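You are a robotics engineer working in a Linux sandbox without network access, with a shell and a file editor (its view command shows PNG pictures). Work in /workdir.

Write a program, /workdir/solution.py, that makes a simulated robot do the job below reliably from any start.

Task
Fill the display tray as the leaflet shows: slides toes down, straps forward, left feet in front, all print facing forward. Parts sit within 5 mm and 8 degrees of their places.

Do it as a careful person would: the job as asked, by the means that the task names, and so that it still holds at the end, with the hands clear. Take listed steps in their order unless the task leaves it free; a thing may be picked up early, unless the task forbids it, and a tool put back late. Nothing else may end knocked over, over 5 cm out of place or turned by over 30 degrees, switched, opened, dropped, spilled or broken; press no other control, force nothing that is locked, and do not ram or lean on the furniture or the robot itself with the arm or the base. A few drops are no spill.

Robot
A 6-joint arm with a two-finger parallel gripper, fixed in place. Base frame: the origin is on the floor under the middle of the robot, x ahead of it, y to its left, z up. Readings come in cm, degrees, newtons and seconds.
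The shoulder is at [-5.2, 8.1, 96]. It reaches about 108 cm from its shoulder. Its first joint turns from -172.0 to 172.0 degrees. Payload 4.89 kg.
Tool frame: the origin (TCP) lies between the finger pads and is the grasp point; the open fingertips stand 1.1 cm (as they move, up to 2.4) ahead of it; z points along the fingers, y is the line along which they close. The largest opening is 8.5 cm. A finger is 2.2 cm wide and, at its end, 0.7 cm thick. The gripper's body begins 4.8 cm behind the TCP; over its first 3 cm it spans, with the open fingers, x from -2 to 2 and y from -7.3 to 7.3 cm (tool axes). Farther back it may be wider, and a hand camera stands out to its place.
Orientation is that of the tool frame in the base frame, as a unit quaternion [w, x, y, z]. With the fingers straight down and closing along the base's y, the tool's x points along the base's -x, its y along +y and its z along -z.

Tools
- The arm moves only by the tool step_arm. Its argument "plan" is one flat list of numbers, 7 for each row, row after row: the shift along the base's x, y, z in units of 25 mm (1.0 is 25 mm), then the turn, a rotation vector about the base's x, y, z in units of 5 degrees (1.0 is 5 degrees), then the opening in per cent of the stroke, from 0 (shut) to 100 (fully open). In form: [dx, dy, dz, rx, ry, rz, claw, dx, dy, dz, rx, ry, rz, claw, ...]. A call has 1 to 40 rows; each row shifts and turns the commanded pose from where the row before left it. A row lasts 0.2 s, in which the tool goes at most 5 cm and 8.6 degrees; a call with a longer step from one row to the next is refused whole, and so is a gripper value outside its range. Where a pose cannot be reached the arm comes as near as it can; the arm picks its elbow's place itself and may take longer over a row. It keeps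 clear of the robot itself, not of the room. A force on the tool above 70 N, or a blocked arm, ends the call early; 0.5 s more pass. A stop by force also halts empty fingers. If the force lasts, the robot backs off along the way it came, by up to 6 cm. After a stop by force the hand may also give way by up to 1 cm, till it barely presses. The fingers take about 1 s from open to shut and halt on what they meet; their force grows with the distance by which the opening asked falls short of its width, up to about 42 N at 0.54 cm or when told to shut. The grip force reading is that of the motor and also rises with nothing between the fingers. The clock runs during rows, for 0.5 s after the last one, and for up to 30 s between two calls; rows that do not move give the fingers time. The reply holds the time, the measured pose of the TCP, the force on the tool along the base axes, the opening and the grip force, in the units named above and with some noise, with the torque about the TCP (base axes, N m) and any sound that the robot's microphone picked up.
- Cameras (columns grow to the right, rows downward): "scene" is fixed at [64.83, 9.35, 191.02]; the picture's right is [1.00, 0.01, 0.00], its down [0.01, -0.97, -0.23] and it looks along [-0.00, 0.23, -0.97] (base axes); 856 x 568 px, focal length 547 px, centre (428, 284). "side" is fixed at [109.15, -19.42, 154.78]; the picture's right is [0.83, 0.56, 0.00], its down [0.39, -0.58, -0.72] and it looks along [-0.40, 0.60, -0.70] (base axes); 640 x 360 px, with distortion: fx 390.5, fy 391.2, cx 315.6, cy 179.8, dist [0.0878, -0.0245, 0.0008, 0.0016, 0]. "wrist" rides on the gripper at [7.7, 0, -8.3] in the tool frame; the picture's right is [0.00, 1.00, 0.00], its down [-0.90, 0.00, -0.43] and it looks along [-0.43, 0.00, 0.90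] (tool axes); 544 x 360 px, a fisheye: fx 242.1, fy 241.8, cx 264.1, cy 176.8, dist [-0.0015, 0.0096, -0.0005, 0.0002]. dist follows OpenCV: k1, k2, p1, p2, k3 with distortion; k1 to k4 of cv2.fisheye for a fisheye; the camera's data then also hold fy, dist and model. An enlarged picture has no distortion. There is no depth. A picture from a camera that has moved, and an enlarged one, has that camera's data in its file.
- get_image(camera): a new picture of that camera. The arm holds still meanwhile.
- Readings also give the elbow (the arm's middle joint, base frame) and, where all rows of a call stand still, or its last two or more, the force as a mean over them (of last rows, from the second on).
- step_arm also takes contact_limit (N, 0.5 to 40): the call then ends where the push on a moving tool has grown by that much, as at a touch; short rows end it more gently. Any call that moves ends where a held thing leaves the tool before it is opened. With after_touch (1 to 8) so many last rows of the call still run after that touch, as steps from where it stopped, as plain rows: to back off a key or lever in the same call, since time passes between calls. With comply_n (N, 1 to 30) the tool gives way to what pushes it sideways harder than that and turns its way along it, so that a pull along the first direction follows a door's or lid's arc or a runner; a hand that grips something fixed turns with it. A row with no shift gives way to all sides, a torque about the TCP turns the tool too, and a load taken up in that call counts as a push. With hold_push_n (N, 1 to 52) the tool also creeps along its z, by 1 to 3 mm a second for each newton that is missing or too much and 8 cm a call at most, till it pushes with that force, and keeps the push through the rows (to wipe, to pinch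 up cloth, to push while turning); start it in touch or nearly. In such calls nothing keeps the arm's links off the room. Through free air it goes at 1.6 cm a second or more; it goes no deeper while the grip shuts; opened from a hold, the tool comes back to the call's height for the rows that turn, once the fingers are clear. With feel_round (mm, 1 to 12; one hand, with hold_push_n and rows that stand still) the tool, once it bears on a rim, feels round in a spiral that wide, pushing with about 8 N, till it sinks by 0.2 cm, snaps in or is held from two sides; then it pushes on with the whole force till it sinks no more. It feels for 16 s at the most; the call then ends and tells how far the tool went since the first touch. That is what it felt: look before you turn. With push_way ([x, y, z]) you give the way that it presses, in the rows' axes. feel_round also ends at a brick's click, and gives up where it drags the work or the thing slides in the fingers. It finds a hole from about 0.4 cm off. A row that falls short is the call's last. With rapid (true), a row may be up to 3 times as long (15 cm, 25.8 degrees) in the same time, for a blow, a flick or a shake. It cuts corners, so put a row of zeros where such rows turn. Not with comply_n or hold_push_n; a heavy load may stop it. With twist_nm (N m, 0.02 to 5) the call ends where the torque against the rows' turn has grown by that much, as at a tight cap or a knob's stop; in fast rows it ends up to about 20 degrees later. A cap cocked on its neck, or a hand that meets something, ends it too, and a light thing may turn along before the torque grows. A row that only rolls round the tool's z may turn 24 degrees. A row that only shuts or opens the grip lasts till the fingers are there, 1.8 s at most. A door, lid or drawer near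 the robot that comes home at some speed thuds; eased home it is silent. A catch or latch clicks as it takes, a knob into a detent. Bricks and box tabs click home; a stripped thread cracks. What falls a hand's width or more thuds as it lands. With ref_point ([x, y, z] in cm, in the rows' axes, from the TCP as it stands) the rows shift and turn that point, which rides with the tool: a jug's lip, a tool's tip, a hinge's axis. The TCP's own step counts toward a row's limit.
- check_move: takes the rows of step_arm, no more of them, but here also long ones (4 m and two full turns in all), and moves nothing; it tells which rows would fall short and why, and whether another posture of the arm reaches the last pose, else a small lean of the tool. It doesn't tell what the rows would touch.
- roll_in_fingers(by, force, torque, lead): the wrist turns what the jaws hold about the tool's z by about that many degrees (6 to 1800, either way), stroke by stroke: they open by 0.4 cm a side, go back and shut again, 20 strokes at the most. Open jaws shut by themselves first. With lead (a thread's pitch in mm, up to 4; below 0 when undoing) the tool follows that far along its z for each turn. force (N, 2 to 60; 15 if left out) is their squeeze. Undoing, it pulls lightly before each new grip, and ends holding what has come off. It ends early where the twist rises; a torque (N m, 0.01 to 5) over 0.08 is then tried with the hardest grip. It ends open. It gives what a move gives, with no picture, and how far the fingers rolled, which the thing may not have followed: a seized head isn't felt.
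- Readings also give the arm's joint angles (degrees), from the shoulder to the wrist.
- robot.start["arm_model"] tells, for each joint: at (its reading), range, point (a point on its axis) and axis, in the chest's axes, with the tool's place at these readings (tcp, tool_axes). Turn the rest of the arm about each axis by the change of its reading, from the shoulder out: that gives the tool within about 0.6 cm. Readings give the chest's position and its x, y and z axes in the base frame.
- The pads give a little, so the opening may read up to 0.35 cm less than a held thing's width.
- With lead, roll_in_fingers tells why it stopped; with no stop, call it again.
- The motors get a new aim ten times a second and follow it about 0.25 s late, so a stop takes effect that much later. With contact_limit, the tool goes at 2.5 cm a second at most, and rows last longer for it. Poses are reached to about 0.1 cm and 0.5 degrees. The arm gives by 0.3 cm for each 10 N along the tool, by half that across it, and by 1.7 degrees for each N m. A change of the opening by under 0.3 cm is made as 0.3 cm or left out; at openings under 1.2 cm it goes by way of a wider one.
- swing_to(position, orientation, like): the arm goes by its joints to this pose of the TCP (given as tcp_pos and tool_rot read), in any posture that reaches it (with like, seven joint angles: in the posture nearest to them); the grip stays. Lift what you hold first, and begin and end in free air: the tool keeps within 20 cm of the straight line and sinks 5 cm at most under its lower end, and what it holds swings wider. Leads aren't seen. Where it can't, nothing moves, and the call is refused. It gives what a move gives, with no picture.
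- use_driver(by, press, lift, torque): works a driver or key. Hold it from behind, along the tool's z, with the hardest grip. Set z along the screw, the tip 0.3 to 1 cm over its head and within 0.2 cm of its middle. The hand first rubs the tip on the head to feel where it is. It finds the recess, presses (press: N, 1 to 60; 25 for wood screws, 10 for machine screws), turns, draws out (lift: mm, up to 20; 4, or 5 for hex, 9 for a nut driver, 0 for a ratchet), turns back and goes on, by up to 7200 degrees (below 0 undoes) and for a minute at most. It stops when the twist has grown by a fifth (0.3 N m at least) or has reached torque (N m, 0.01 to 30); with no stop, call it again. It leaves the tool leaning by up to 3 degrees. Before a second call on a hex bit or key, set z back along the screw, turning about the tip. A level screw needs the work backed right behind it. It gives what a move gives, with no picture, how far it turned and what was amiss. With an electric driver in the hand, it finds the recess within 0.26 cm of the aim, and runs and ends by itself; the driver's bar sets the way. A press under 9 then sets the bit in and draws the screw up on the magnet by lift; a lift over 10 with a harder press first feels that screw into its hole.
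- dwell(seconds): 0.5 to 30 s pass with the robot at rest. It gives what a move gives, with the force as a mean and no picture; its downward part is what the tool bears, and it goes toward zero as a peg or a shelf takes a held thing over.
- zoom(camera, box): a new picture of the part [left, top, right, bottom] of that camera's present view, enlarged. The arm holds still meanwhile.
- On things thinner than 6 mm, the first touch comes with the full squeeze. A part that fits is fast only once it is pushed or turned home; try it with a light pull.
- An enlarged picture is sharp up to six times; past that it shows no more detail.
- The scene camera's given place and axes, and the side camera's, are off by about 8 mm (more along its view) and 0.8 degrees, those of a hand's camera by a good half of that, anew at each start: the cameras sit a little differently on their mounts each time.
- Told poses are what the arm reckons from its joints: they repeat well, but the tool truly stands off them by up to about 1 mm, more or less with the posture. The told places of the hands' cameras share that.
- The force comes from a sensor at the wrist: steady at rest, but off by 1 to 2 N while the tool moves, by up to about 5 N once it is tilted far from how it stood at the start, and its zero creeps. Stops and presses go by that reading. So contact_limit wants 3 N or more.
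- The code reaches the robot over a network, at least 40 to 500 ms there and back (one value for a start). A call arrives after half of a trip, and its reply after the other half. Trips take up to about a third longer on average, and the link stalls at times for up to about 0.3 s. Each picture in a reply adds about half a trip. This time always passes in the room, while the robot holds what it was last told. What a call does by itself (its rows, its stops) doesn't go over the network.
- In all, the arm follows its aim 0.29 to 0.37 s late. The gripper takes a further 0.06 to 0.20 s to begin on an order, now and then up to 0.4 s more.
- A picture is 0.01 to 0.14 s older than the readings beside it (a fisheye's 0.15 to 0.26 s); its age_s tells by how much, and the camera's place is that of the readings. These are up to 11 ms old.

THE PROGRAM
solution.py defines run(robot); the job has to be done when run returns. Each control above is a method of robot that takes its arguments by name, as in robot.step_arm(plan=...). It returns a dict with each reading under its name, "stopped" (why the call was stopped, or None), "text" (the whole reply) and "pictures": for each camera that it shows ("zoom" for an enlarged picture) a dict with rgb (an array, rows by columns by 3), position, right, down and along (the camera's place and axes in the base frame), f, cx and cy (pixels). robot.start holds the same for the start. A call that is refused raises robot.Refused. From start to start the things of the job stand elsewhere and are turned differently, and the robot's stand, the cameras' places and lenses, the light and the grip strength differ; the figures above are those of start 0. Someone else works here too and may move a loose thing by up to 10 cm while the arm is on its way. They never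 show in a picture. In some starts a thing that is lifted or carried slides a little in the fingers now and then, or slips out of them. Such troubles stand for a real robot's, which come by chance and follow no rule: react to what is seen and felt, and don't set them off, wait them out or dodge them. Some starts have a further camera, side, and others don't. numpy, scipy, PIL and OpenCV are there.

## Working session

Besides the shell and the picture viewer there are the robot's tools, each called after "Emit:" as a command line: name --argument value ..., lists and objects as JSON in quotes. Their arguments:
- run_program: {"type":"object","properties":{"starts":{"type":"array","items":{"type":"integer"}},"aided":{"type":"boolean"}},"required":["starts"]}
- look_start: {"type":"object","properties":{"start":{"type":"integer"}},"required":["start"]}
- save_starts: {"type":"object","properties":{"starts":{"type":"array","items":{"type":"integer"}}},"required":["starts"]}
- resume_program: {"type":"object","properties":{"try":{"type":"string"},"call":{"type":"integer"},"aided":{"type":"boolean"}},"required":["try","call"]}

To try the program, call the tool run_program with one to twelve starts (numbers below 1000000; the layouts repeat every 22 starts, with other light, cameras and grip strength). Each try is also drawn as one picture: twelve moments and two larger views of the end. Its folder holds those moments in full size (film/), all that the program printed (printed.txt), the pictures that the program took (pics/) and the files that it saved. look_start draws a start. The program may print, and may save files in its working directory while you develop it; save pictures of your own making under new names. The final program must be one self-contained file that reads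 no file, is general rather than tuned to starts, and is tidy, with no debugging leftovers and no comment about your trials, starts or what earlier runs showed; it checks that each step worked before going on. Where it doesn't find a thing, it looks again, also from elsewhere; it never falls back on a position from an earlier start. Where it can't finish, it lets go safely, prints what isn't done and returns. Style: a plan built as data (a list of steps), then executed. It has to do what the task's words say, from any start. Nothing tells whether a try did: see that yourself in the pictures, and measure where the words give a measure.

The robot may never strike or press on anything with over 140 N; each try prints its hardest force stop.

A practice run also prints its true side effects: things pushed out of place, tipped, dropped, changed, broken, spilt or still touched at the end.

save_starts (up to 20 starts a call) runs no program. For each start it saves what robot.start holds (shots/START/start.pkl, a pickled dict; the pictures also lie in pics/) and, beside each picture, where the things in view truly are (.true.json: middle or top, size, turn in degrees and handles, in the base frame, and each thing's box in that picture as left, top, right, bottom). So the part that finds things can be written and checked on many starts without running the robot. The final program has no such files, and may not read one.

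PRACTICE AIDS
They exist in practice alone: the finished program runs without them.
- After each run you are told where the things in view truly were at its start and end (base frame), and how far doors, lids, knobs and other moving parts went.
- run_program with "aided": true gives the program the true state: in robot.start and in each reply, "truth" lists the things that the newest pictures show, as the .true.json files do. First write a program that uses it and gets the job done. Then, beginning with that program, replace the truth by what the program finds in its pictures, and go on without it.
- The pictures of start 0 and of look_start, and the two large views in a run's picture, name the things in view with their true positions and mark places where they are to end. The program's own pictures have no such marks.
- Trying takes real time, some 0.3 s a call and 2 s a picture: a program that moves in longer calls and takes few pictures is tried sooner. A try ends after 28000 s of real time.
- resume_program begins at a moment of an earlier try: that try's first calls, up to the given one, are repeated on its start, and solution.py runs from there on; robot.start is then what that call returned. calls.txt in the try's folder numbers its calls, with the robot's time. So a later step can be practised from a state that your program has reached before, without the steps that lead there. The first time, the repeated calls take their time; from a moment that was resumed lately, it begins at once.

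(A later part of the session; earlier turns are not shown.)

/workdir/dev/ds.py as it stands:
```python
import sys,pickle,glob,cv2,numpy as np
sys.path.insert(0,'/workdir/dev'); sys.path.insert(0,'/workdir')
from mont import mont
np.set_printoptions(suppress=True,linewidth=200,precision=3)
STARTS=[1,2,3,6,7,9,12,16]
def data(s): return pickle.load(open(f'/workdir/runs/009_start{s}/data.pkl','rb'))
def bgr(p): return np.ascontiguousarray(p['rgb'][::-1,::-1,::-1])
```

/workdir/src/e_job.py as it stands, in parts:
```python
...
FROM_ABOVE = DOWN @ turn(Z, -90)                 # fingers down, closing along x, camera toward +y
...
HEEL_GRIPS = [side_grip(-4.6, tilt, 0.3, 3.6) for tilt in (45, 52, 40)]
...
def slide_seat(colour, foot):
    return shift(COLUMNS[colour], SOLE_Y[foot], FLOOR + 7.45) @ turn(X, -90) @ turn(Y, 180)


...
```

```bash
cd /workdir && cat src/e_job.py dev/wrap.py dev/mk.sh dev/lib.py dev/zm.py
```

```text
# ------------------------------------------------------------------------------------------ job

COLUMNS = {"pink": -1.5 * COLUMN, "green": -0.5 * COLUMN, "orange": 0.5 * COLUMN, "purple": 1.5 * COLUMN}
SOLE_Y = {"right": 4.85, "left": -0.75}          # where the soles stand: right feet behind, left feet in front
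STAR_X, SLOT_Y = 10.1, 5.6
SLIDE_BOUNDS = (((-2.3, -7.45, 0), (2.3, -1.3, 2)), ((-2.9, -1.3, 0), (2.9, 4.1, 4.8)), ((-2.8, 4.1, 0), (2.8, 7.45, 2.4)))
SLIDE_BOX = ((-2.9, -7.45, 0), (2.9, 7.45, 4.8))
FROM_ABOVE = DOWN @ turn(Z, -90)                 # fingers down, closing along x, camera toward +y


def face_grip(x, depth, flip=0, lean=0.0):
    """The tool's pose on an upright flat thing, with the pads on its faces."""
    return shift(x, 0, 1.1 - depth) @ turn(Y, lean) @ DOWN @ turn(Z, flip) @ shift(z=1.1 - fingertip(0.3))


def side_grip(y, tilt, floor, gap, flip=0):
    """The tool's pose across a slide's sole, tilted toward its toe, with the fingers' corners over floor."""
    low = 1.1 * abs(np.sin(np.radians(tilt)))
    return shift(0, y, floor + low) @ turn(X, tilt) @ FROM_ABOVE @ turn(Z, flip) @ shift(z=-fingertip(gap))


def strap_grip(tilt, flip):
    """The tool's pose on a slide's strap, with one finger before it and one behind."""
    return shift(0, 1.4, 2.3) @ turn(X, tilt) @ DOWN @ turn(Z, flip) @ shift(z=-fingertip(4.8))


HEEL_GRIPS = [side_grip(-4.6, tilt, 0.3, 3.6) for tilt in (45, 52, 40)]
CARRY_GRIPS = [(side_grip(1.0, tilt, 0.5, 4.8, flip), 7.6, 4.7) for tilt in (0, 15, -15, 30, -30, 40, -40) for flip in (0, 180)]
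CARRY_GRIPS += [(strap_grip(tilt, flip), 7.8, 4.0) for tilt in (0, 7, -7, 14, -14) for flip in (0, 180)]


def slide_seat(colour, foot):
    return shift(COLUMNS[colour], SOLE_Y[foot], FLOOR + 7.45) @ turn(X, -90) @ turn(Y, 180)


def yaw_of(pose):
    return bearing(pose[:3, 0])


def facing_robot(pose):
    return pose if pose[:3, 1] @ outward(at(pose)) > 0 else pose @ turn(Z, 180)


class Job(Cell):
    """The steps of the leaflet."""

    def __init__(self, robot):
        super().__init__(robot)
        self.tray = None
        self.poses = {}                          # name -> pose at the last look
        self.overview = []
        self.placed = set()

    # -- the tray

    def set_tray(self, pose):
        self.tray = pose
        top = 23.5 if "header" in self.placed else BACK_RIM
        self.stands("tray", pose, ((-TRAY_X, -TRAY_Y, 0), (TRAY_X, TRAY_Y, RIM)), ((-TRAY_X, 5.3, 0), (TRAY_X, TRAY_Y, top)))
        for colour, foot in product(COLUMNS, SOLE_Y):
            if (colour, foot) in self.placed:
                self.stands((colour, foot), pose @ slide_seat(colour, foot), *SLIDE_BOUNDS)

    def find_tray(self):
        """Find the tray, and learn from several views of its rim how the hand's camera is mounted."""
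        view = self.look_overhead()
        middle = at(view.pose) + view.pose[:3, 2] * (TABLE - at(view.pose)[2]) / view.pose[2, 2]
        (score, pose), = scan([view], TRAY_PATTERN, middle, 55, bearing(outward(middle)) + np.arange(-180, 0, 4), 0.6)
        if score < 0.4:
            raise Trouble("the tray is not in sight")
        self.stands("unknown", shift(*middle), ((-70, -70, 0), (70, 70, 17)))
        yaw, rim = yaw_of(pose) + 90, apply(pose, (0, 0, RIM))
        views = [self.look(rim, yaw + azimuth, pitch, distance, 20, roll) for azimuth, pitch, distance, roll in
                 ((0, 35, 36, 0), (0, 5, 32, 0), (0, 12, 32, -80), (-70, 35, 32, 0), (70, 35, 32, 0))]
        self.wrist.balance(views)
        (score, pose), = scan(views, TRAY_PATTERN, at(pose), 6, yaw_of(pose) + np.arange(-8, 9, 2), 0.3)
        for cues, reaches in ((tray_outline, (1.5, 1, 0.6, 0.4, 0.3)), (tray_rim, (0.25, 0.2, 0.15, 0.1, 0.1, 0.1))):
            numbers, share = adjust(
                views, cues, lambda v, view: inv(view.told @ nudge(self.wrist.error + v[6:])) @ pose @ nudge(v),
                ON_TABLE + (0.5, 0.5, 0.9, 0.6, 0.6, 0.6), reaches)
            pose, self.wrist.error = pose @ nudge(numbers), self.wrist.error + numbers[6:]
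        if share < 0.45:
            raise Trouble("the tray's rim does not show clearly")
        self.overview = views
        self.set_tray(pose)

    def track_tray(self, *views):
        """Bring the tray's pose up to date. Returns False if it is not about where it was."""
        pose, _ = fit(views, tray_outline, self.tray, (0.5, 0.5, 0, 0, 0, 2), (0.8, 0.5, 0.3))
        pose, share = fit(views, tray_rim, pose, (0.2, 0.2, 0, 0, 0, 1), (0.2, 0.15, 0.1, 0.1))
        if share > 0.25:
            self.set_tray(pose)
        return share > 0.25

    # -- finding the parts

    def survey(self):
        for x in (30, 0, -30):
            self.overview.append(self.look(apply(self.tray, (x, 0, 2)), yaw_of(self.tray) + 90, 12, 46, 34))
        views, middle = self.overview, at(self.tray)
        forward = yaw_of(self.tray) + np.arange(-90, 90, 2)
        (_, header), = scan(views, HEADER_PATTERN, middle, 35, forward, 0.3)
        self.set_header(header @ shift(z=STAND + HEADER_HEIGHT))
        (_, long), = scan(views, divider_pattern(LONG), middle, 35, np.arange(180), 0.14)
        self.set_long(facing_robot(long) @ shift(z=STAND + DIVIDER_HEIGHT))
        (_, rack), = scan(views, divider_pattern(SHORT, (-RACK_PITCH, 0, RACK_PITCH)), middle, 55, np.arange(0, 180, 2), 0.14)
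        self.set_rack(rack)
        (_, star), = scan(views, clip_pattern("red", CLIP_ON_RAIL), middle, 40, forward[::5], 0.2)
        self.poses["red"] = star @ shift(z=CLIP_ON_RAIL)
        self.stands("red", star, ((-2.3, -0.4, 0), (2.3, 0.4, 8.8)))
        self.stands("rail", star, ((-25, -2, 0), (2.5, 2, CLIP_ON_RAIL)))
        del self.boxes["unknown"]
        spots = [(colour, pose) for colour in COLUMNS
                 for _, pose in scan(views, slide_pattern(colour), middle, 55, np.arange(0, 180, 6), 0.4, 2)]
        for colour, pose in sorted(spots, key=lambda spot: -bearing(outward(at(spot[1])))):
            foot, pose = self.read_slide(colour, at(pose), 5)
            self.set_slide((colour, foot), pose)

    def set_header(self, pose):
        self.poses["header"] = pose
        self.stands("header", pose, ((-HEADER, -0.5, -17), (HEADER, 0.5, 0)))
        self.stands("header stand", pose, ((-10, -2, -17), (10, 2, -14.8)))

    def set_long(self, pose):
        self.poses["long"] = pose
        self.stands("long", pose, ((-LONG, -0.2, -10), (LONG, 0.2, 0)))
        self.stands("long stand", pose, ((-10, -2, -10), (10, 2, -7.8)))

    def set_rack(self, pose):
        self.poses["rack"] = pose
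        self.stands("rack", pose, ((-5, -5, 0), (5, 5, 2.2)))
        self.stands("short", pose, ((-SHORT, -3.7, 0), (SHORT, 3.7, 10)))

    def set_slide(self, name, pose):
        self.poses[name] = pose
        self.stands(name, pose, *SLIDE_BOUNDS)

    def read_slide(self, colour, spot, radius):
        """Look at the slide of this colour near a spot. Returns its foot and its pose."""
        view = self.look_down(spot + 2 * Z, 25, 12)
        (score, pose), = scan([view], slide_pattern(colour), spot, radius, np.arange(0, 180, 5), 0.3)
        pose, share = max((fit([view], slide_cues(colour, "right"), pose @ turn(Z, k), ON_TABLE) for k in (0, 180)),
                          key=lambda item: item[1])
        match = read_foot(view, pose)
        foot = max(match, key=match.get)
        if score < 0.6 or match[foot] < 0.55:
            raise Trouble(f"no {colour} slide lies there")
        return foot, fit([view], slide_cues(colour, foot), pose, ON_TABLE, (0.3, 0.2, 0.12))[0]

    # -- taking and placing

    def pinch(self, name, pose, grip, gap, cues, least=0.15):
        """Come down on an upright thing, and shut the fingers on it."""
        self.travel(shift(z=4.5) @ pose @ grip, gap)
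        again, share = fit([self.snap(at(pose), 9)], cues, pose, (0.1, 0.5, 0, 0, 0, 1), (0.4, 0.3, 0.2, 0.12))
        if share < 0.4:
            raise Trouble(f"the {name} has moved")
        if self.lower(again @ grip) > 0.5:
            raise Trouble(f"the fingers met something over the {name}")
        if self.arm.grip(0) < least:
            raise Trouble(f"the fingers missed the {name}")
        return inv(again) @ self.arm.pose

    def insert(self, seat, grip, height):
        """Lower the held thing to its seat in the tray."""
        self.travel(shift(z=height) @ self.tray @ seat @ grip)
        if not self.track_tray(self.snap(apply(self.tray @ seat, (0, 0, 0)), 30)):
            raise Trouble("the tray has moved")
        goal = self.tray @ seat @ grip
        self.arm.settle(shift(z=height) @ goal)
        return self.lower(shift(z=-0.1) @ goal)

    def long_divider(self):
        pose = self.poses["long"]
        views = [self.look(at(pose), yaw_of(pose) + 90, pitch, 27, 17) for pitch in (40, 0)]
        (score, pose), = scan(views, divider_pattern(LONG), at(pose), 4, yaw_of(pose) + np.arange(-4, 4.1, 0.5), 0.07)
        pose, share = fit(views, divider_cues(LONG), pose @ shift(z=10), (1, 1, 0, 0, 0, 3), (0.5, 0.3, 0.2, 0.12, 0.12))
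        self.set_long(pose)
        grip = self.pinch("long divider", pose, face_grip(3.4, 2.5), 2.5, divider_cues(LONG))
        grip = face_grip(at(grip)[0], 2.5)
        self.hold("long", grip, (-LONG, 0, -DIVIDER_HEIGHT), (LONG, 0, 0))
        self.rise(3, 1)
        seat = shift(0, DIVIDER_Y, FLOOR + DIVIDER_HEIGHT)
        self.insert(seat, grip, 12)
        self.let_go(2, 6)
        self.check("long", divider_cues(LONG, 2), seat)

    def short_divider(self, row, x):
        rack = self.poses["rack"]
        rack = rack if rack[:3, 0] @ outward(at(rack)) > 0 else rack @ turn(Z, 180)
        pose = rack @ shift(0, row * RACK_PITCH, 10)
        views = [self.look(at(pose) - 2 * Z, yaw_of(pose) - 80, 35, 24, 11), self.look(at(pose), yaw_of(pose), 5, 22, 11)]
        (score, pose), = scan(views, divider_pattern(SHORT), at(pose), 1.5, yaw_of(pose) + np.arange(-4, 4.1, 1), 0.06)
        pose, share = fit(views, divider_cues(SHORT), pose @ shift(z=10), (1, 1, 0, 0, 0, 3), (0.5, 0.3, 0.2, 0.12, 0.12))
        grip = self.pinch("short divider", pose, face_grip(-2.5, 2.2), 1.8, divider_cues(SHORT))
        grip = face_grip(at(grip)[0], 2.2)
        self.hold("short" if row == -1 else None, grip, (-SHORT, 0, -DIVIDER_HEIGHT), (SHORT, 0, 0))
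        self.rise(3, 1)
        self.rise(8)
        seat = shift(x, DIVIDER_Y, FLOOR + DIVIDER_HEIGHT) @ turn(Z, 90)
        self.insert(seat, grip, 11.5)
        self.let_go(2, 6)
        self.check("short", divider_cues(SHORT, 2), seat)

    def check(self, name, cues, seat):
        target = apply(self.tray @ seat, (0, 0, 0))
        target[2] = max(target[2], TABLE + RIM)
        views = [self.look(target, yaw_of(self.tray) + 90 + azimuth, pitch, 28, 18) for azimuth, pitch in ((0, 5), (25, 45))]
        self.track_tray(*views)
        pose, share = fit(views, cues, self.tray @ seat, (0.5, 0.5, 0.5, 4, 4, 4))
        return pose, share

    # -- slides

    def heel_grip(self, name, pose):
        """The best grip that stands the slide up, and the room that the hand has for it."""
        return max(((min(self.room(shift(z=z) @ pose @ grip, 6.0, name) for z in (0, 5)), k) for k, grip in
                    enumerate(HEEL_GRIPS)), key=lambda item: min(item[0], 1.2) - 0.01 * item[1])

    def take_slide(self, name, grip, gap, squeeze):
        pose = self.poses[name]
        self.travel(drawn_in(shift(z=6) @ pose @ grip), gap)
        again, share = fit([self.snap(at(pose), 12)], slide_cues(*name), pose, (0.5, 0.5, 0, 0, 0, 3))
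        if share < 0.25 or norm(at(again) - at(pose)) > 0.7:
            raise Trouble("the slide has moved")
        if self.lower(pose @ grip, 6) > 0.5:
            raise Trouble("the fingers met something over the slide")
        self.arm.grip(squeeze)
        self.hold(name, grip, *SLIDE_BOX)
        self.rise(6)
        return self.slide_in_hand(name, grip)

    def slide_in_hand(self, name, grip):
        view = self.snap(apply(self.arm.pose @ inv(grip), (0, 1, 2)), 12)
        parts = [part * (min(1, self.arm.width / 4.3), 1, 1) for part in SLIDE_PARTS[name[1]]]
        pose, share = fit([view], lambda eye: [(name[0], outline(parts, eye))], inv(grip), (0.2, 0.5, 0.3, 4, 1, 2), held=True)
        return grip

    def free_spots(self, near):
        """Poses, nearest first, at which a slide would lie on bare table."""
        half, step = 130, 0.5
        plane = shift(*at(self.tray))
        table = sum(plan_view(self.overview, name, plane, half, step)[0] for name in ("wood", *COLUMNS))
        table = cv2.blur(np.minimum(table, 1).astype(np.float32), (3, 3)) > 0.6
        footprint = grid(span(-4.5, 4.5, 1.5), span(-9, 9, 1.5), [0])
        poses = []
        for spot in apply(plane, grid(span(-51, 51, 3), span(-51, 51, 3), [0])):
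            for swing in (0, 30, -30, 60, -60):
                pose = shift(*spot) @ turn(Z, bearing(outward(spot)) - 90 + swing)
                cells = np.round((apply(pose, footprint) - at(plane))[:, 1::-1] / step).astype(int) + half
                if table[tuple(cells.T)].all():
                    poses.append((norm(spot - near) + abs(swing) / 4, pose))
        return [pose for _, pose in sorted(poses, key=lambda item: item[0])]

    def lay_ready(self, name):
        """Carry a slide to a spot where the hand can take it by the heel."""
        pose = self.poses[name]
        grips = [(min(self.room(pose @ grip, gap, name), 1.0) - 0.01 * k, k) for k, (grip, gap, _) in enumerate(CARRY_GRIPS)]
        grips = [CARRY_GRIPS[k] for room, k in sorted(grips, reverse=True) if room > 0.1]
        footprint = grid(span(-3, 3, 1.5), span(-7.5, 7.5, 1.5), [1])
        spots = [spot for spot in self.free_spots(at(pose))
                 if distance_to(apply(spot, footprint), self.obstacles(name)).min() > 2]
        for grip, gap, squeeze in grips:
            for spot in spots:
                if min(self.room(shift(z=z) @ spot @ grip, gap, name) for z in (0, 6)) > 1.5 and self.heel_grip(name, spot)[0] > 1.5:
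                    grip = self.take_slide(name, grip, gap, squeeze)
                    self.travel(shift(z=5) @ spot @ grip)
                    self.slide_in_hand(name, grip)
                    self.lower(shift(z=0.05) @ spot @ grip, 4)
                    self.let_go(gap, 6)
                    self.set_slide(name, spot)
                    return
        raise Trouble("there is no way to turn the slide round")

    def slide(self, foot):
        """Stand the slide of this foot that is easiest to take in its cell."""
        names = [(colour, foot) for colour in COLUMNS if (colour, foot) not in self.placed]
        name = max(names, key=lambda name: self.heel_grip(name, self.poses[name])[0])
        self.set_slide(name, self.read_slide(name[0], at(self.poses[name]), 5)[1])
        if self.heel_grip(name, self.poses[name])[0] < 0.6:
            self.lay_ready(name)
            self.set_slide(name, self.read_slide(name[0], at(self.poses[name]), 5)[1])
        grip = self.take_slide(name, HEEL_GRIPS[self.heel_grip(name, self.poses[name])[1]], 6.0, 3.5)
        seat = slide_seat(*name)
        self.travel(drawn_in(self.tray @ shift(at(seat)[0] / 2, 2, 33) @ DOWN @ turn(Z, -90)))
        self.track_tray(self.snap(apply(self.tray, (0, 0, RIM)), 20))
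        self.travel(shift(z=16) @ self.tray @ seat @ grip)
        grip = self.slide_in_hand(name, grip)
        goal = self.tray @ seat @ grip
        self.arm.settle(shift(z=11) @ goal)
        self.lower(shift(z=-0.1) @ goal)
        self.let_go(5.8, 7)
        self.placed.add(name)
        self.set_tray(self.tray)
        self.check(name, slide_cues(*name), seat)

    # -- clips, header and star

    def clip(self, colour):
        rail = self.poses["red"] @ shift(-11, 0, -1.5)
        views = [self.look(at(rail), yaw_of(rail) + 90, 45, 26, 19)]
        (score, pose), = scan(views, clip_pattern(colour, CLIP_ON_RAIL), at(rail), 16, yaw_of(rail) + np.arange(-24, 25, 6), 0.15)
        views.append(self.look(at(pose) + 4 * Z, yaw_of(pose) + 180, 12, 18, 6))
        (score, pose), = scan(views, clip_pattern(colour, CLIP_ON_RAIL), at(pose), 1.5, yaw_of(pose) + np.arange(-9, 10, 3), 0.1)
        pose, share = fit(views, clip_cues(colour), pose @ shift(z=CLIP_ON_RAIL), (1, 1, 0, 0, 0, 6), (0.4, 0.3, 0.2, 0.12, 0.12))
        if colour == "red":
            grip, seat = face_grip(0, -1.4), None
            seat = inv(self.tray) @ self.poses["header"] @ shift(STAR_X, 0, CLIP_BLOCK)
        else:
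            grip, seat = face_grip(0, 1.1), shift(COLUMNS[colour], WALL / 2 - TRAY_Y, RIM + CLIP_BLOCK)
        self.pinch("clip", pose, grip, 2.4, clip_cues(colour))
        self.hold(colour, grip, (-CLIP_HALF, 0, -3), (CLIP_HALF, 0, 0))
        self.rise(3.5, 1)
        self.travel(shift(z=4.2) @ self.tray @ seat @ grip)
        view = self.snap(apply(self.tray @ seat, (-2, 0, 0)), 6)
        held, share = fit([view], clip_cues(colour), inv(grip), (0.3, 0.05, 0.3, 0, 4, 0), (0.4, 0.3, 0.2, 0.12), held=True)
        self.track_tray(view, self.snap(apply(self.tray @ seat, (0, 0, 0)), 30))
        if colour == "red":
            header, share = fit([view], header_cues, self.poses["header"], (0, 0.3, 0, 0, 0, 0.5), (0.3, 0.2, 0.12))
            seat = inv(self.tray) @ header @ shift(STAR_X, 0, CLIP_BLOCK)
        goal = self.tray @ seat @ grip
        self.arm.settle(shift(z=3.0) @ shift(*(-0.15 * self.tray[:3, 1])) @ goal)
        self.lower(shift(z=2.1) @ shift(*(-0.15 * self.tray[:3, 1])) @ goal)
        self.arm.settle(shift(z=2.1) @ goal)
        self.lower(shift(z=-0.1) @ goal)
        self.let_go(1.6, 6)
        self.check(colour, clip_cues(colour), seat)

    def header(self):
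        pose = self.poses["header"]
        views = [self.look(at(pose) - 5 * Z, yaw_of(pose) + 90 + azimuth, pitch, 34, 19) for azimuth, pitch in ((-15, 50), (20, 25))]
        (score, pose), = scan(views, HEADER_PATTERN, at(pose), 3, yaw_of(pose) + np.arange(-6, 7, 1), 0.2)
        pose, share = fit(views, header_cues, pose @ shift(z=STAND + HEADER_HEIGHT), (1, 1, 0.1, 2, 0, 4), (1, 0.7, 0.5, 0.3, 0.2, 0.12))
        grip = face_grip(0, 2.8)
        self.pinch("header", pose, grip, 3, header_cues)
        self.hold("header", grip, (-HEADER, 0, -HEADER_HEIGHT), (HEADER, 0, 0))
        self.rise(3, 1)
        top = self.tray @ shift(z=HEADER_HEIGHT)
        self.travel(top @ shift(0, 6.5, 16.5) @ grip)
        self.track_tray(self.snap(apply(self.tray, (0, 0, RIM)), 25))
        top = self.tray @ shift(z=HEADER_HEIGHT)
        self.lower(top @ shift(0, 6.5, 12) @ grip)
        self.arm.settle(top @ shift(0, 5.4, 12) @ grip)
        self.lower(top @ shift(0, 5.4, 10.6) @ grip)
        self.arm.settle(top @ shift(0, 5.7, 10.6) @ grip)
        self.lower(top @ shift(0, 5.65, 1) @ grip)
        seat = inv(self.tray) @ self.arm.pose @ inv(grip)
        self.let_go(2.5, 6)
        self.placed.add("header")
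        self.set_tray(self.tray)
        self.poses["header"] = self.check("header", header_cues, seat)[0]


PLAN = [(Job.find_tray,), (Job.survey,), (Job.long_divider,)]
PLAN += [(Job.short_divider, row, x) for row, x in ((1, -COLUMN), (0, 0), (-1, COLUMN))]
PLAN += [(Job.slide, "right")] * 4 + [(Job.slide, "left")] * 4
PLAN += [(Job.clip, colour) for colour in COLUMNS] + [(Job.header,), (Job.clip, "red")]


def run(robot):
    job = Job(robot)
    for action, *arguments in PLAN:
        try:
            action(job, *arguments)
        except Trouble as trouble:
            print(f"Not done: {action.__name__} {arguments}: {trouble}")
            return


# ---- development logging
import pickle as _pk, sys as _sys, time as _tm, traceback as _tb
np.set_printoptions(suppress=True,linewidth=220,precision=2)
_LOG=open('log.txt','w'); _ST=dict(n=0,views=[],truth={},job=None,clock=0,fits=[])
def _p(*a): print(f"[{_ST['n']} {_ST['clock']:.0f}s]",*a,file=_LOG,flush=True)
def _d(a,b): d=inv(b)@a; return np.r_[at(d),rotation_vector(d)].round(2)
def _who(k=2): return '<'.join(_sys._getframe(j).f_code.co_name for j in (k,k+1))
class _Robot:
    def __init__(s,r): s._r=r; s.start=r.start; s.Refused=r.Refused
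    def __getattr__(s,n):
        def f(**k):
            r=getattr(s._r,n)(**k); _ST['n']+=1; _ST['clock']=r.get('clock',_ST['clock'])
            if r.get('stopped'): _p('   STOP',r['stopped'][:70],r.get('wrist_force'))
            if n=='zoom':
                _ST['pic']=r['pictures']['zoom']; _ST['tr']=r.get('truth')
                for t in r.get('truth') or []:
                    if 'short' in t['name']: continue
                    o=_ST['truth'].get(t['name']); v=np.r_[t['centre'],t['yaw'],t['tilt']]
                    if o is not None and (norm(v[:3]-o[:3])>.25 or abs(v[3:]-o[3:]).max()>2): _p('   truth',t['name'][:14],v)
                    if o is None or norm(v[:3]-o[:3])>.25 or abs(v[3:]-o[3:]).max()>2: _ST['truth'][t['name']]=v
            return r
        return f
_vi=View.__init__
def _vinit(s,picture,camera,tool=None,gap=None):
    _vi(s,picture,camera,tool,gap); s.k=len(_ST['views'])
    _ST['views'].append(dict(n=_ST['n'],pic={k:v for k,v in picture.items() if k!='rgb'},tool=tool,gap=gap,truth=_ST.get('tr'),who=_who(3),tray=None if _ST['job'] is None else _ST['job'].tray))
View.__init__=_vinit
_fit=fit
def fit(views,cues,pose,spread,*a,**k):
    r=_fit(views,cues,pose,spread,*a,**k); _p('  fit',_who(),[v.k for v in views],_d(r[0],pose),round(r[1],2))
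    _ST['fits'].append(dict(who=_who(),views=[v.k for v in views],start=pose,pose=r[0],held=k.get('held',False),marks=[cues(at(inv(inv(v.pose)@(v.tool@r[0] if k.get('held') else r[0])))) for v in views])); return r
_scan=scan
def scan(*a,**k):
    r=_scan(*a,**k); _p('  scan',_who(),a[1][0][0],[(round(s,2),at(p)[:2].round(1).tolist(),round(yaw_of(p))) for s,p in r]); return r
def _trace(cls,name,show):
    f=getattr(cls,name)
    def g(s,*a,**k):
        r=f(s,*a,**k); _p(' ',name,_who(),show(s,a,r)); return r
    g.__name__=name; setattr(cls,name,g)
_trace(Cell,'lower',lambda s,a,r:f'left {r:.2f} F {s.arm.force} w {s.arm.width}')
_trace(Arm,'grip',lambda s,a,r:f'{a[0]:.1f} -> {r}')
_ji=Job.__init__
def _jinit(s,robot): _ji(s,robot); _ST['job']=s
Job.__init__=_jinit
_ti=Trouble.__init__
def _tinit(s,*a): _ti(s,*a); _p('TROUBLE',a,_who())
Trouble.__init__=_tinit
def _step(f):
    def g(job,*a): _p('STEP',f.__name__,a); _save(f'state_{_ST["n"]:04d}.pkl'); return f(job,*a)
    g.__name__=f.__name__; return g
def _save(name):
    j=_ST['job']; _pk.dump({k:v for k,v in j.__dict__.items() if k not in('robot','arm','overview','wrist','overhead')}|dict(cam=(j.wrist.error,j.wrist.gain,j.overhead.error,j.overhead.gain),overview=[v.k for v in j.overview],gap=j.arm.gap),open(name,'wb'))
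PLAN=[(_step(s[0]),*s[1:]) for s in PLAN]
_run=run
def run(robot):
    t0=_tm.process_time()
    try: _run(_Robot(robot))
    except Exception: _p(_tb.format_exc()); print(_tb.format_exc()[-600:])
    _p('END cpu',round(_tm.process_time()-t0)); j=_ST['job']
    _pk.dump(dict(views=_ST['views'],fits=_ST['fits'],cam=(j.wrist.error,j.wrist.gain,j.overhead.error,j.overhead.gain)),open('dev.pkl','wb'))
cd /workdir; cat src/[a-z]_*.py > solution.py; for f in "$@"; do cat dev/$f.py >> solution.py; done; python3 -c "import ast;ast.parse(open('solution.py').read())"
import sys,glob
sys.path.insert(0,'/workdir/dev')
exec(''.join(open(f).read() for f in sorted(glob.glob('/workdir/src/[a-z]_*.py'))))
from ds import *
import json,time
def truth(s): return json.load(open(f'/workdir/shots/{s}/pics/000_scene.true.json'))['things']
def tpose(t,z=None): c=t['centre']; return shift(c[0],c[1],74 if z is None else c[2]+z)@turn(Z,t['yaw'])
def th(T,n): return [t for t in T if n in t['name']]
def diff(a,b): d=inv(b)@a; return np.r_[at(d),rotation_vector(d)].round(2)
def views(s,err=None):
    D=data(s); cam=Camera(); sc=Camera(); V={}
    for d in D: V.setdefault(d['tag'],[]).append(View(d['pic'],sc) if d['tag']=='scene' else View(d['pic'],cam,d['tool'],8.5))
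    cam.balance(V['tray']); sc.balance(V['scene'])
    try: cam.error=np.load(f'/workdir/dev/he_{s}.npy') if err is None else err
    except FileNotFoundError: pass
    return V
def show(view,items,sc=1,crop=None,flip=True,gain=1):
    im=cv2.resize(np.clip(view.rgb[...,::-1]*gain*(.6+.4*view.free[...,None]),0,255).astype(np.uint8),None,fx=sc,fy=sc,interpolation=cv2.INTER_CUBIC); allp=[]
    for cues,pose in items:
        loc=inv(view.pose)@pose
        for k,(n,m) in enumerate(cues(at(inv(loc)))):
            for u,v in (view.pixels(apply(loc,m[:,:3]))+.5)*sc-.5:
                if abs(u)<5000 and abs(v)<5000: cv2.circle(im,(int(u*16),int(v*16)),9,[(0,255,255),(255,255,0),(0,0,255)][k%3],-1,cv2.LINE_AA,4); allp.append((u,v))
    if crop:
        c=np.clip(np.median(allp,0),crop//2,np.array(im.shape[1::-1])-crop//2).astype(int); im=im[c[1]-crop//2:c[1]+crop//2,c[0]-crop//2:c[0]+crop//2]
    return np.ascontiguousarray(im[::-1,::-1]) if flip and view.tool is not None else im
import sys,glob; sys.path.insert(0,'/workdir/dev')
from mont import *
run=glob.glob(f'/workdir/runs/{int(sys.argv[1]):03d}_*')[0]
fs=sorted(glob.glob(run+'/pics/*_zoom.png'))
a,b=int(sys.argv[2]),int(sys.argv[3]); cols=int(sys.argv[4]) if len(sys.argv)>4 else 3; sc=float(sys.argv[5]) if len(sys.argv)>5 else 1
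ims=[]
for f in fs[a:b]:
    im=np.ascontiguousarray(cv2.imread(f)[::-1,::-1]); cv2.putText(im,f.split('/')[-1][:3],(5,20),0,0.7,(0,255,255),2); ims.append(im)
mont(ims,'/workdir/v/a.png',cols,sc); print(len(fs))
```

```bash
cd /workdir && sed -i 's/^FROM_ABOVE = DOWN @ turn(Z, -90) /FROM_ABOVE = DOWN @ turn(Z, 90)  /' src/e_job.py && grep -n FROM_ABOVE src/e_job.py && sh dev/mk.sh wrap && python3 -c "
exec(open('dev/lib.py').read())
print(FROM_ABOVE.round(2)); print(HEEL_GRIPS[0].round(2)); print((slide_seat('pink','right')@HEEL_GRIPS[0]).round(2))"; ls runs
```

```text
10:FROM_ABOVE = DOWN @ turn(Z, 90)                  # fingers down, closing along x, camera toward +y
21:    return shift(0, y, floor + low) @ turn(X, tilt) @ FROM_ABOVE @ turn(Z, flip) @ shift(z=-fingertip(gap))
[[-0.  1.  0.  0.]
 [ 1.  0.  0.  0.]
 [-0.  0. -1.  0.]
 [ 0.  0.  0.  1.]]
[[-0.    1.    0.   -0.  ]
 [ 0.71 -0.    0.71 -6.24]
 [ 0.71  0.   -0.71  2.72]
 [ 0.    0.    0.    1.  ]]
[[  0.    -1.    -0.   -10.2 ]
 [ -0.71  -0.     0.71   2.13]
 [ -0.71   0.    -0.71  14.09]
 [  0.     0.     0.     1.  ]]
002_start0
003_start5
004_start5
005_start5
006_start5
007_start5
008_start5
009_start1
009_start12
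009_start16
009_start2
009_start3
009_start6
009_start7
009_start9
```

View /workdir/start0/pics/000_scene.png

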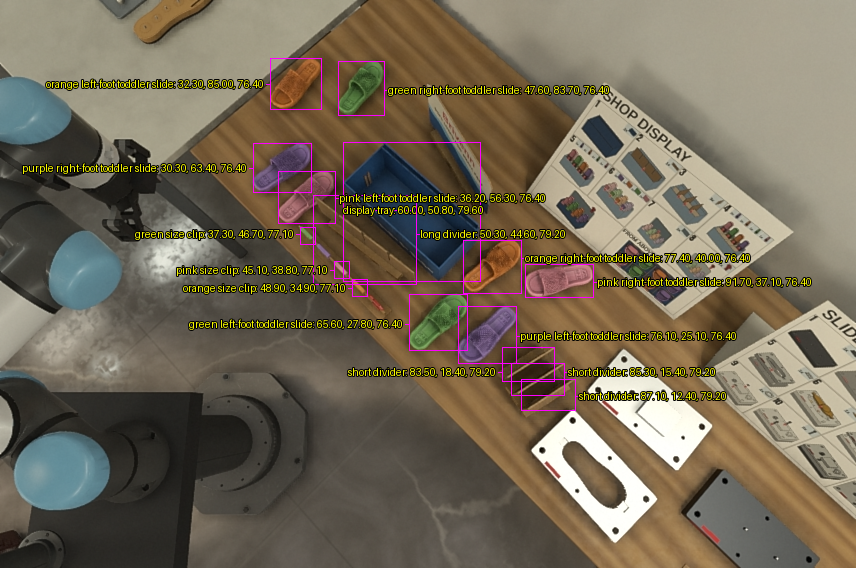

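Emit:
run_program --starts '[5,1,3]' --aided true

```text
start 5: the program ran to its end; ended at 369 s after 162 calls; force stops 0; side effects: none; picture: runs/010_start5/film.png
truly, at the start (base frame, cm): display tray middle [47.7, 54.5, 79.6], turned -47.0 degrees; long divider middle [39.9, 46.5, 79.2], turned -51.0 degrees; short divider middle [74.1, 25.0, 79.2], turned 18.0 degrees; short divider middle [75.2, 21.7, 79.2], turned 18.0 degrees; short divider middle [76.3, 18.4, 79.2], turned 18.0 degrees; pink left-foot toddler slide middle [26.1, 60.7, 76.4], turned -44.0 degrees; pink right-foot toddler slide middle [73.4, 37.7, 76.4], turned 134.0 degrees; pink size clip middle [35.5, 41.6, 77.1], turned -44.0 degrees; green left-foot toddler slide middle [54.4, 31.8, 76.4], turned -49.0 degrees; green right-foot toddler slide middle [38.6, 80.9, 76.4], turned -36.0 degrees; green size clip middle [27.6, 49.3, 77.1], turned -44.0 degrees; orange left-foot toddler slide middle [17.6, 78.5, 76.4], turned 139.0 degrees; orange right-foot toddler slide middle [65.9, 44.0, 76.4], turned -48.0 degrees; orange size clip middle [39.4, 37.8, 77.1], turned -44.0 degrees; purple left-foot toddler slide middle [60.8, 25.2, 76.4], turned 140.0 degrees; purple right-foot toddler slide middle [18.6, 64.5, 76.4], turned -47.0 degrees
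truly, at the end (base frame, cm): display tray middle [47.6, 54.7, 79.6], turned -47.0 degrees; long divider middle [47.4, 54.5, 79.1], turned -47.0 degrees; short divider middle [42.7, 59.5, 79.1], turned 43.0 degrees; short divider middle [47.4, 54.5, 79.1], turned 43.0 degrees; short divider middle [52.1, 49.5, 79.1], turned 43.0 degrees; pink left-foot toddler slide middle [26.1, 60.7, 76.4], turned -44.0 degrees; pink right-foot toddler slide middle [73.4, 37.7, 76.4], turned 134.0 degrees; pink size clip middle [35.5, 41.6, 77.1], turned -44.0 degrees; green left-foot toddler slide middle [54.4, 31.8, 76.4], turned -49.0 degrees; green right-foot toddler slide middle [38.6, 80.9, 76.4], turned -36.0 degrees; green size clip middle [27.6, 49.3, 77.1], turned -44.0 degrees; orange left-foot toddler slide middle [17.6, 78.5, 76.4], turned 139.0 degrees; orange right-foot toddler slide middle [20.4, 70.1, 78.6], turned -26.0 degrees; orange size clip middle [39.4, 37.8, 77.1], turned -44.0 degrees; purple left-foot toddler slide middle [60.8, 25.2, 76.4], turned 140.0 degrees; purple right-foot toddler slide middle [17.6, 63.6, 76.4], turned -48.0 degrees
Not done: slide ['right']: no orange slide lies there

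start 1: the program ran to its end; ended at 1026 s after 480 calls; force stops 0; side effects: none; picture: runs/010_start1/film.png
truly, at the start (base frame, cm): display tray middle [55.4, 55.3, 79.6], turned -40.0 degrees; long divider middle [47.4, 47.1, 79.2], turned -42.0 degrees; short divider middle [80.2, 26.5, 79.2], turned 35.0 degrees; short divider middle [82.3, 23.7, 79.2], turned 35.0 degrees; short divider middle [84.3, 20.8, 79.2], turned 35.0 degrees; pink left-foot toddler slide middle [31.5, 58.6, 76.4], turned -42.0 degrees; pink right-foot toddler slide middle [80.7, 39.0, 76.4], turned 141.0 degrees; pink size clip middle [42.2, 41.6, 77.1], turned -49.0 degrees; green left-foot toddler slide middle [61.4, 31.1, 76.4], turned -44.0 degrees; green right-foot toddler slide middle [52.2, 84.3, 76.4], turned -37.0 degrees; green size clip middle [34.9, 49.9, 77.1], turned -49.0 degrees; orange left-foot toddler slide middle [32.7, 84.6, 76.4], turned 123.0 degrees; orange right-foot toddler slide middle [74.2, 44.5, 76.4], turned -43.0 degrees; orange size clip middle [45.8, 37.5, 77.1], turned -49.0 degrees; purple left-foot toddler slide middle [68.6, 26.2, 76.4], turned 136.0 degrees; purple right-foot toddler slide middle [25.0, 66.2, 76.4], turned -47.0 degrees
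truly, at the end (base frame, cm): display tray middle [57.0, 56.8, 79.6], turned -46.0 degrees; long divider middle [56.7, 56.6, 79.1], turned -46.0 degrees; short divider middle [52.0, 61.5, 79.1], turned 42.0 degrees; short divider middle [56.7, 56.6, 79.1], turned 44.0 degrees; short divider middle [61.4, 51.7, 79.1], turned 44.0 degrees; pink left-foot toddler slide middle [52.0, 65.4, 82.0], turned 133.0 degrees; pink right-foot toddler slide middle [55.8, 70.5, 80.6], turned 139.0 degrees; pink size clip middle [45.8, 59.9, 83.0], turned -46.0 degrees; green left-foot toddler slide middle [46.8, 50.2, 78.3], turned 135.0 degrees; green right-foot toddler slide middle [55.9, 60.7, 84.2], turned 134.0 degrees; green size clip middle [41.4, 45.3, 76.2], turned -25.0 degrees; orange left-foot toddler slide middle [51.6, 36.3, 76.9], turned -126.0 degrees; orange right-foot toddler slide middle [60.5, 56.0, 84.3], turned 137.0 degrees; orange size clip middle [53.0, 47.7, 74.4], turned -44.0 degrees; purple left-foot toddler slide middle [65.6, 51.1, 81.8], turned 136.0 degrees; purple right-foot toddler slide middle [68.9, 57.1, 82.2], turned 133.0 degrees
Not done: header []: the header has moved

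start 3: the program ran to its end; ended at 603 s after 295 calls; force stops 0; side effects: show purple left is still touched; picture: runs/010_start3/film.png
truly, at the start (base frame, cm): display tray middle [54.1, 61.0, 79.6], turned -47.0 degrees; long divider middle [45.0, 48.5, 79.2], turned -49.0 degrees; short divider middle [74.8, 23.1, 79.2], turned 26.0 degrees; short divider middle [76.4, 19.9, 79.2], turned 26.0 degrees; short divider middle [77.9, 16.8, 79.2], turned 26.0 degrees; pink left-foot toddler slide middle [30.9, 66.0, 76.4], turned -46.0 degrees; pink right-foot toddler slide middle [81.0, 38.6, 76.4], turned 127.0 degrees; pink size clip middle [38.4, 45.3, 77.1], turned -48.0 degrees; green left-foot toddler slide middle [59.3, 36.4, 76.4], turned -49.0 degrees; green right-foot toddler slide middle [44.1, 89.2, 76.4], turned -42.0 degrees; green size clip middle [31.1, 53.5, 77.1], turned -48.0 degrees; orange left-foot toddler slide middle [23.6, 86.8, 76.4], turned 160.0 degrees; orange right-foot toddler slide middle [72.6, 48.6, 76.4], turned -54.0 degrees; orange size clip middle [42.1, 41.1, 77.1], turned -48.0 degrees; purple left-foot toddler slide middle [65.1, 26.7, 76.4], turned 124.0 degrees; purple right-foot toddler slide middle [27.8, 75.3, 76.4], turned -39.0 degrees
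truly, at the end (base frame, cm): display tray middle [53.9, 60.9, 79.6], turned -46.0 degrees; long divider middle [53.6, 60.6, 79.1], turned -46.0 degrees; short divider middle [48.9, 65.5, 79.1], turned 44.0 degrees; short divider middle [53.7, 60.6, 79.1], turned 44.0 degrees; short divider middle [58.4, 55.7, 79.1], turned 44.0 degrees; pink left-foot toddler slide middle [48.5, 70.1, 81.9], turned 133.0 degrees; pink right-foot toddler slide middle [53.6, 73.8, 81.6], turned 147.0 degrees; pink size clip middle [38.4, 45.3, 77.1], turned -48.0 degrees; green left-foot toddler slide middle [59.3, 36.4, 76.4], turned -49.0 degrees; green right-foot toddler slide middle [52.9, 64.6, 84.3], turned 131.0 degrees; green size clip middle [31.1, 53.5, 77.1], turned -48.0 degrees; orange left-foot toddler slide middle [23.6, 86.8, 76.4], turned 160.0 degrees; orange right-foot toddler slide middle [57.3, 59.2, 84.4], turned 134.0 degrees; orange size clip middle [42.1, 41.1, 77.1], turned -48.0 degrees; purple left-foot toddler slide middle [56.5, 41.4, 77.3], turned -64.0 degrees; purple right-foot toddler slide middle [67.2, 58.4, 85.2], turned 134.0 degrees
Not done: slide ['left']: the fingers met something over the slide
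```

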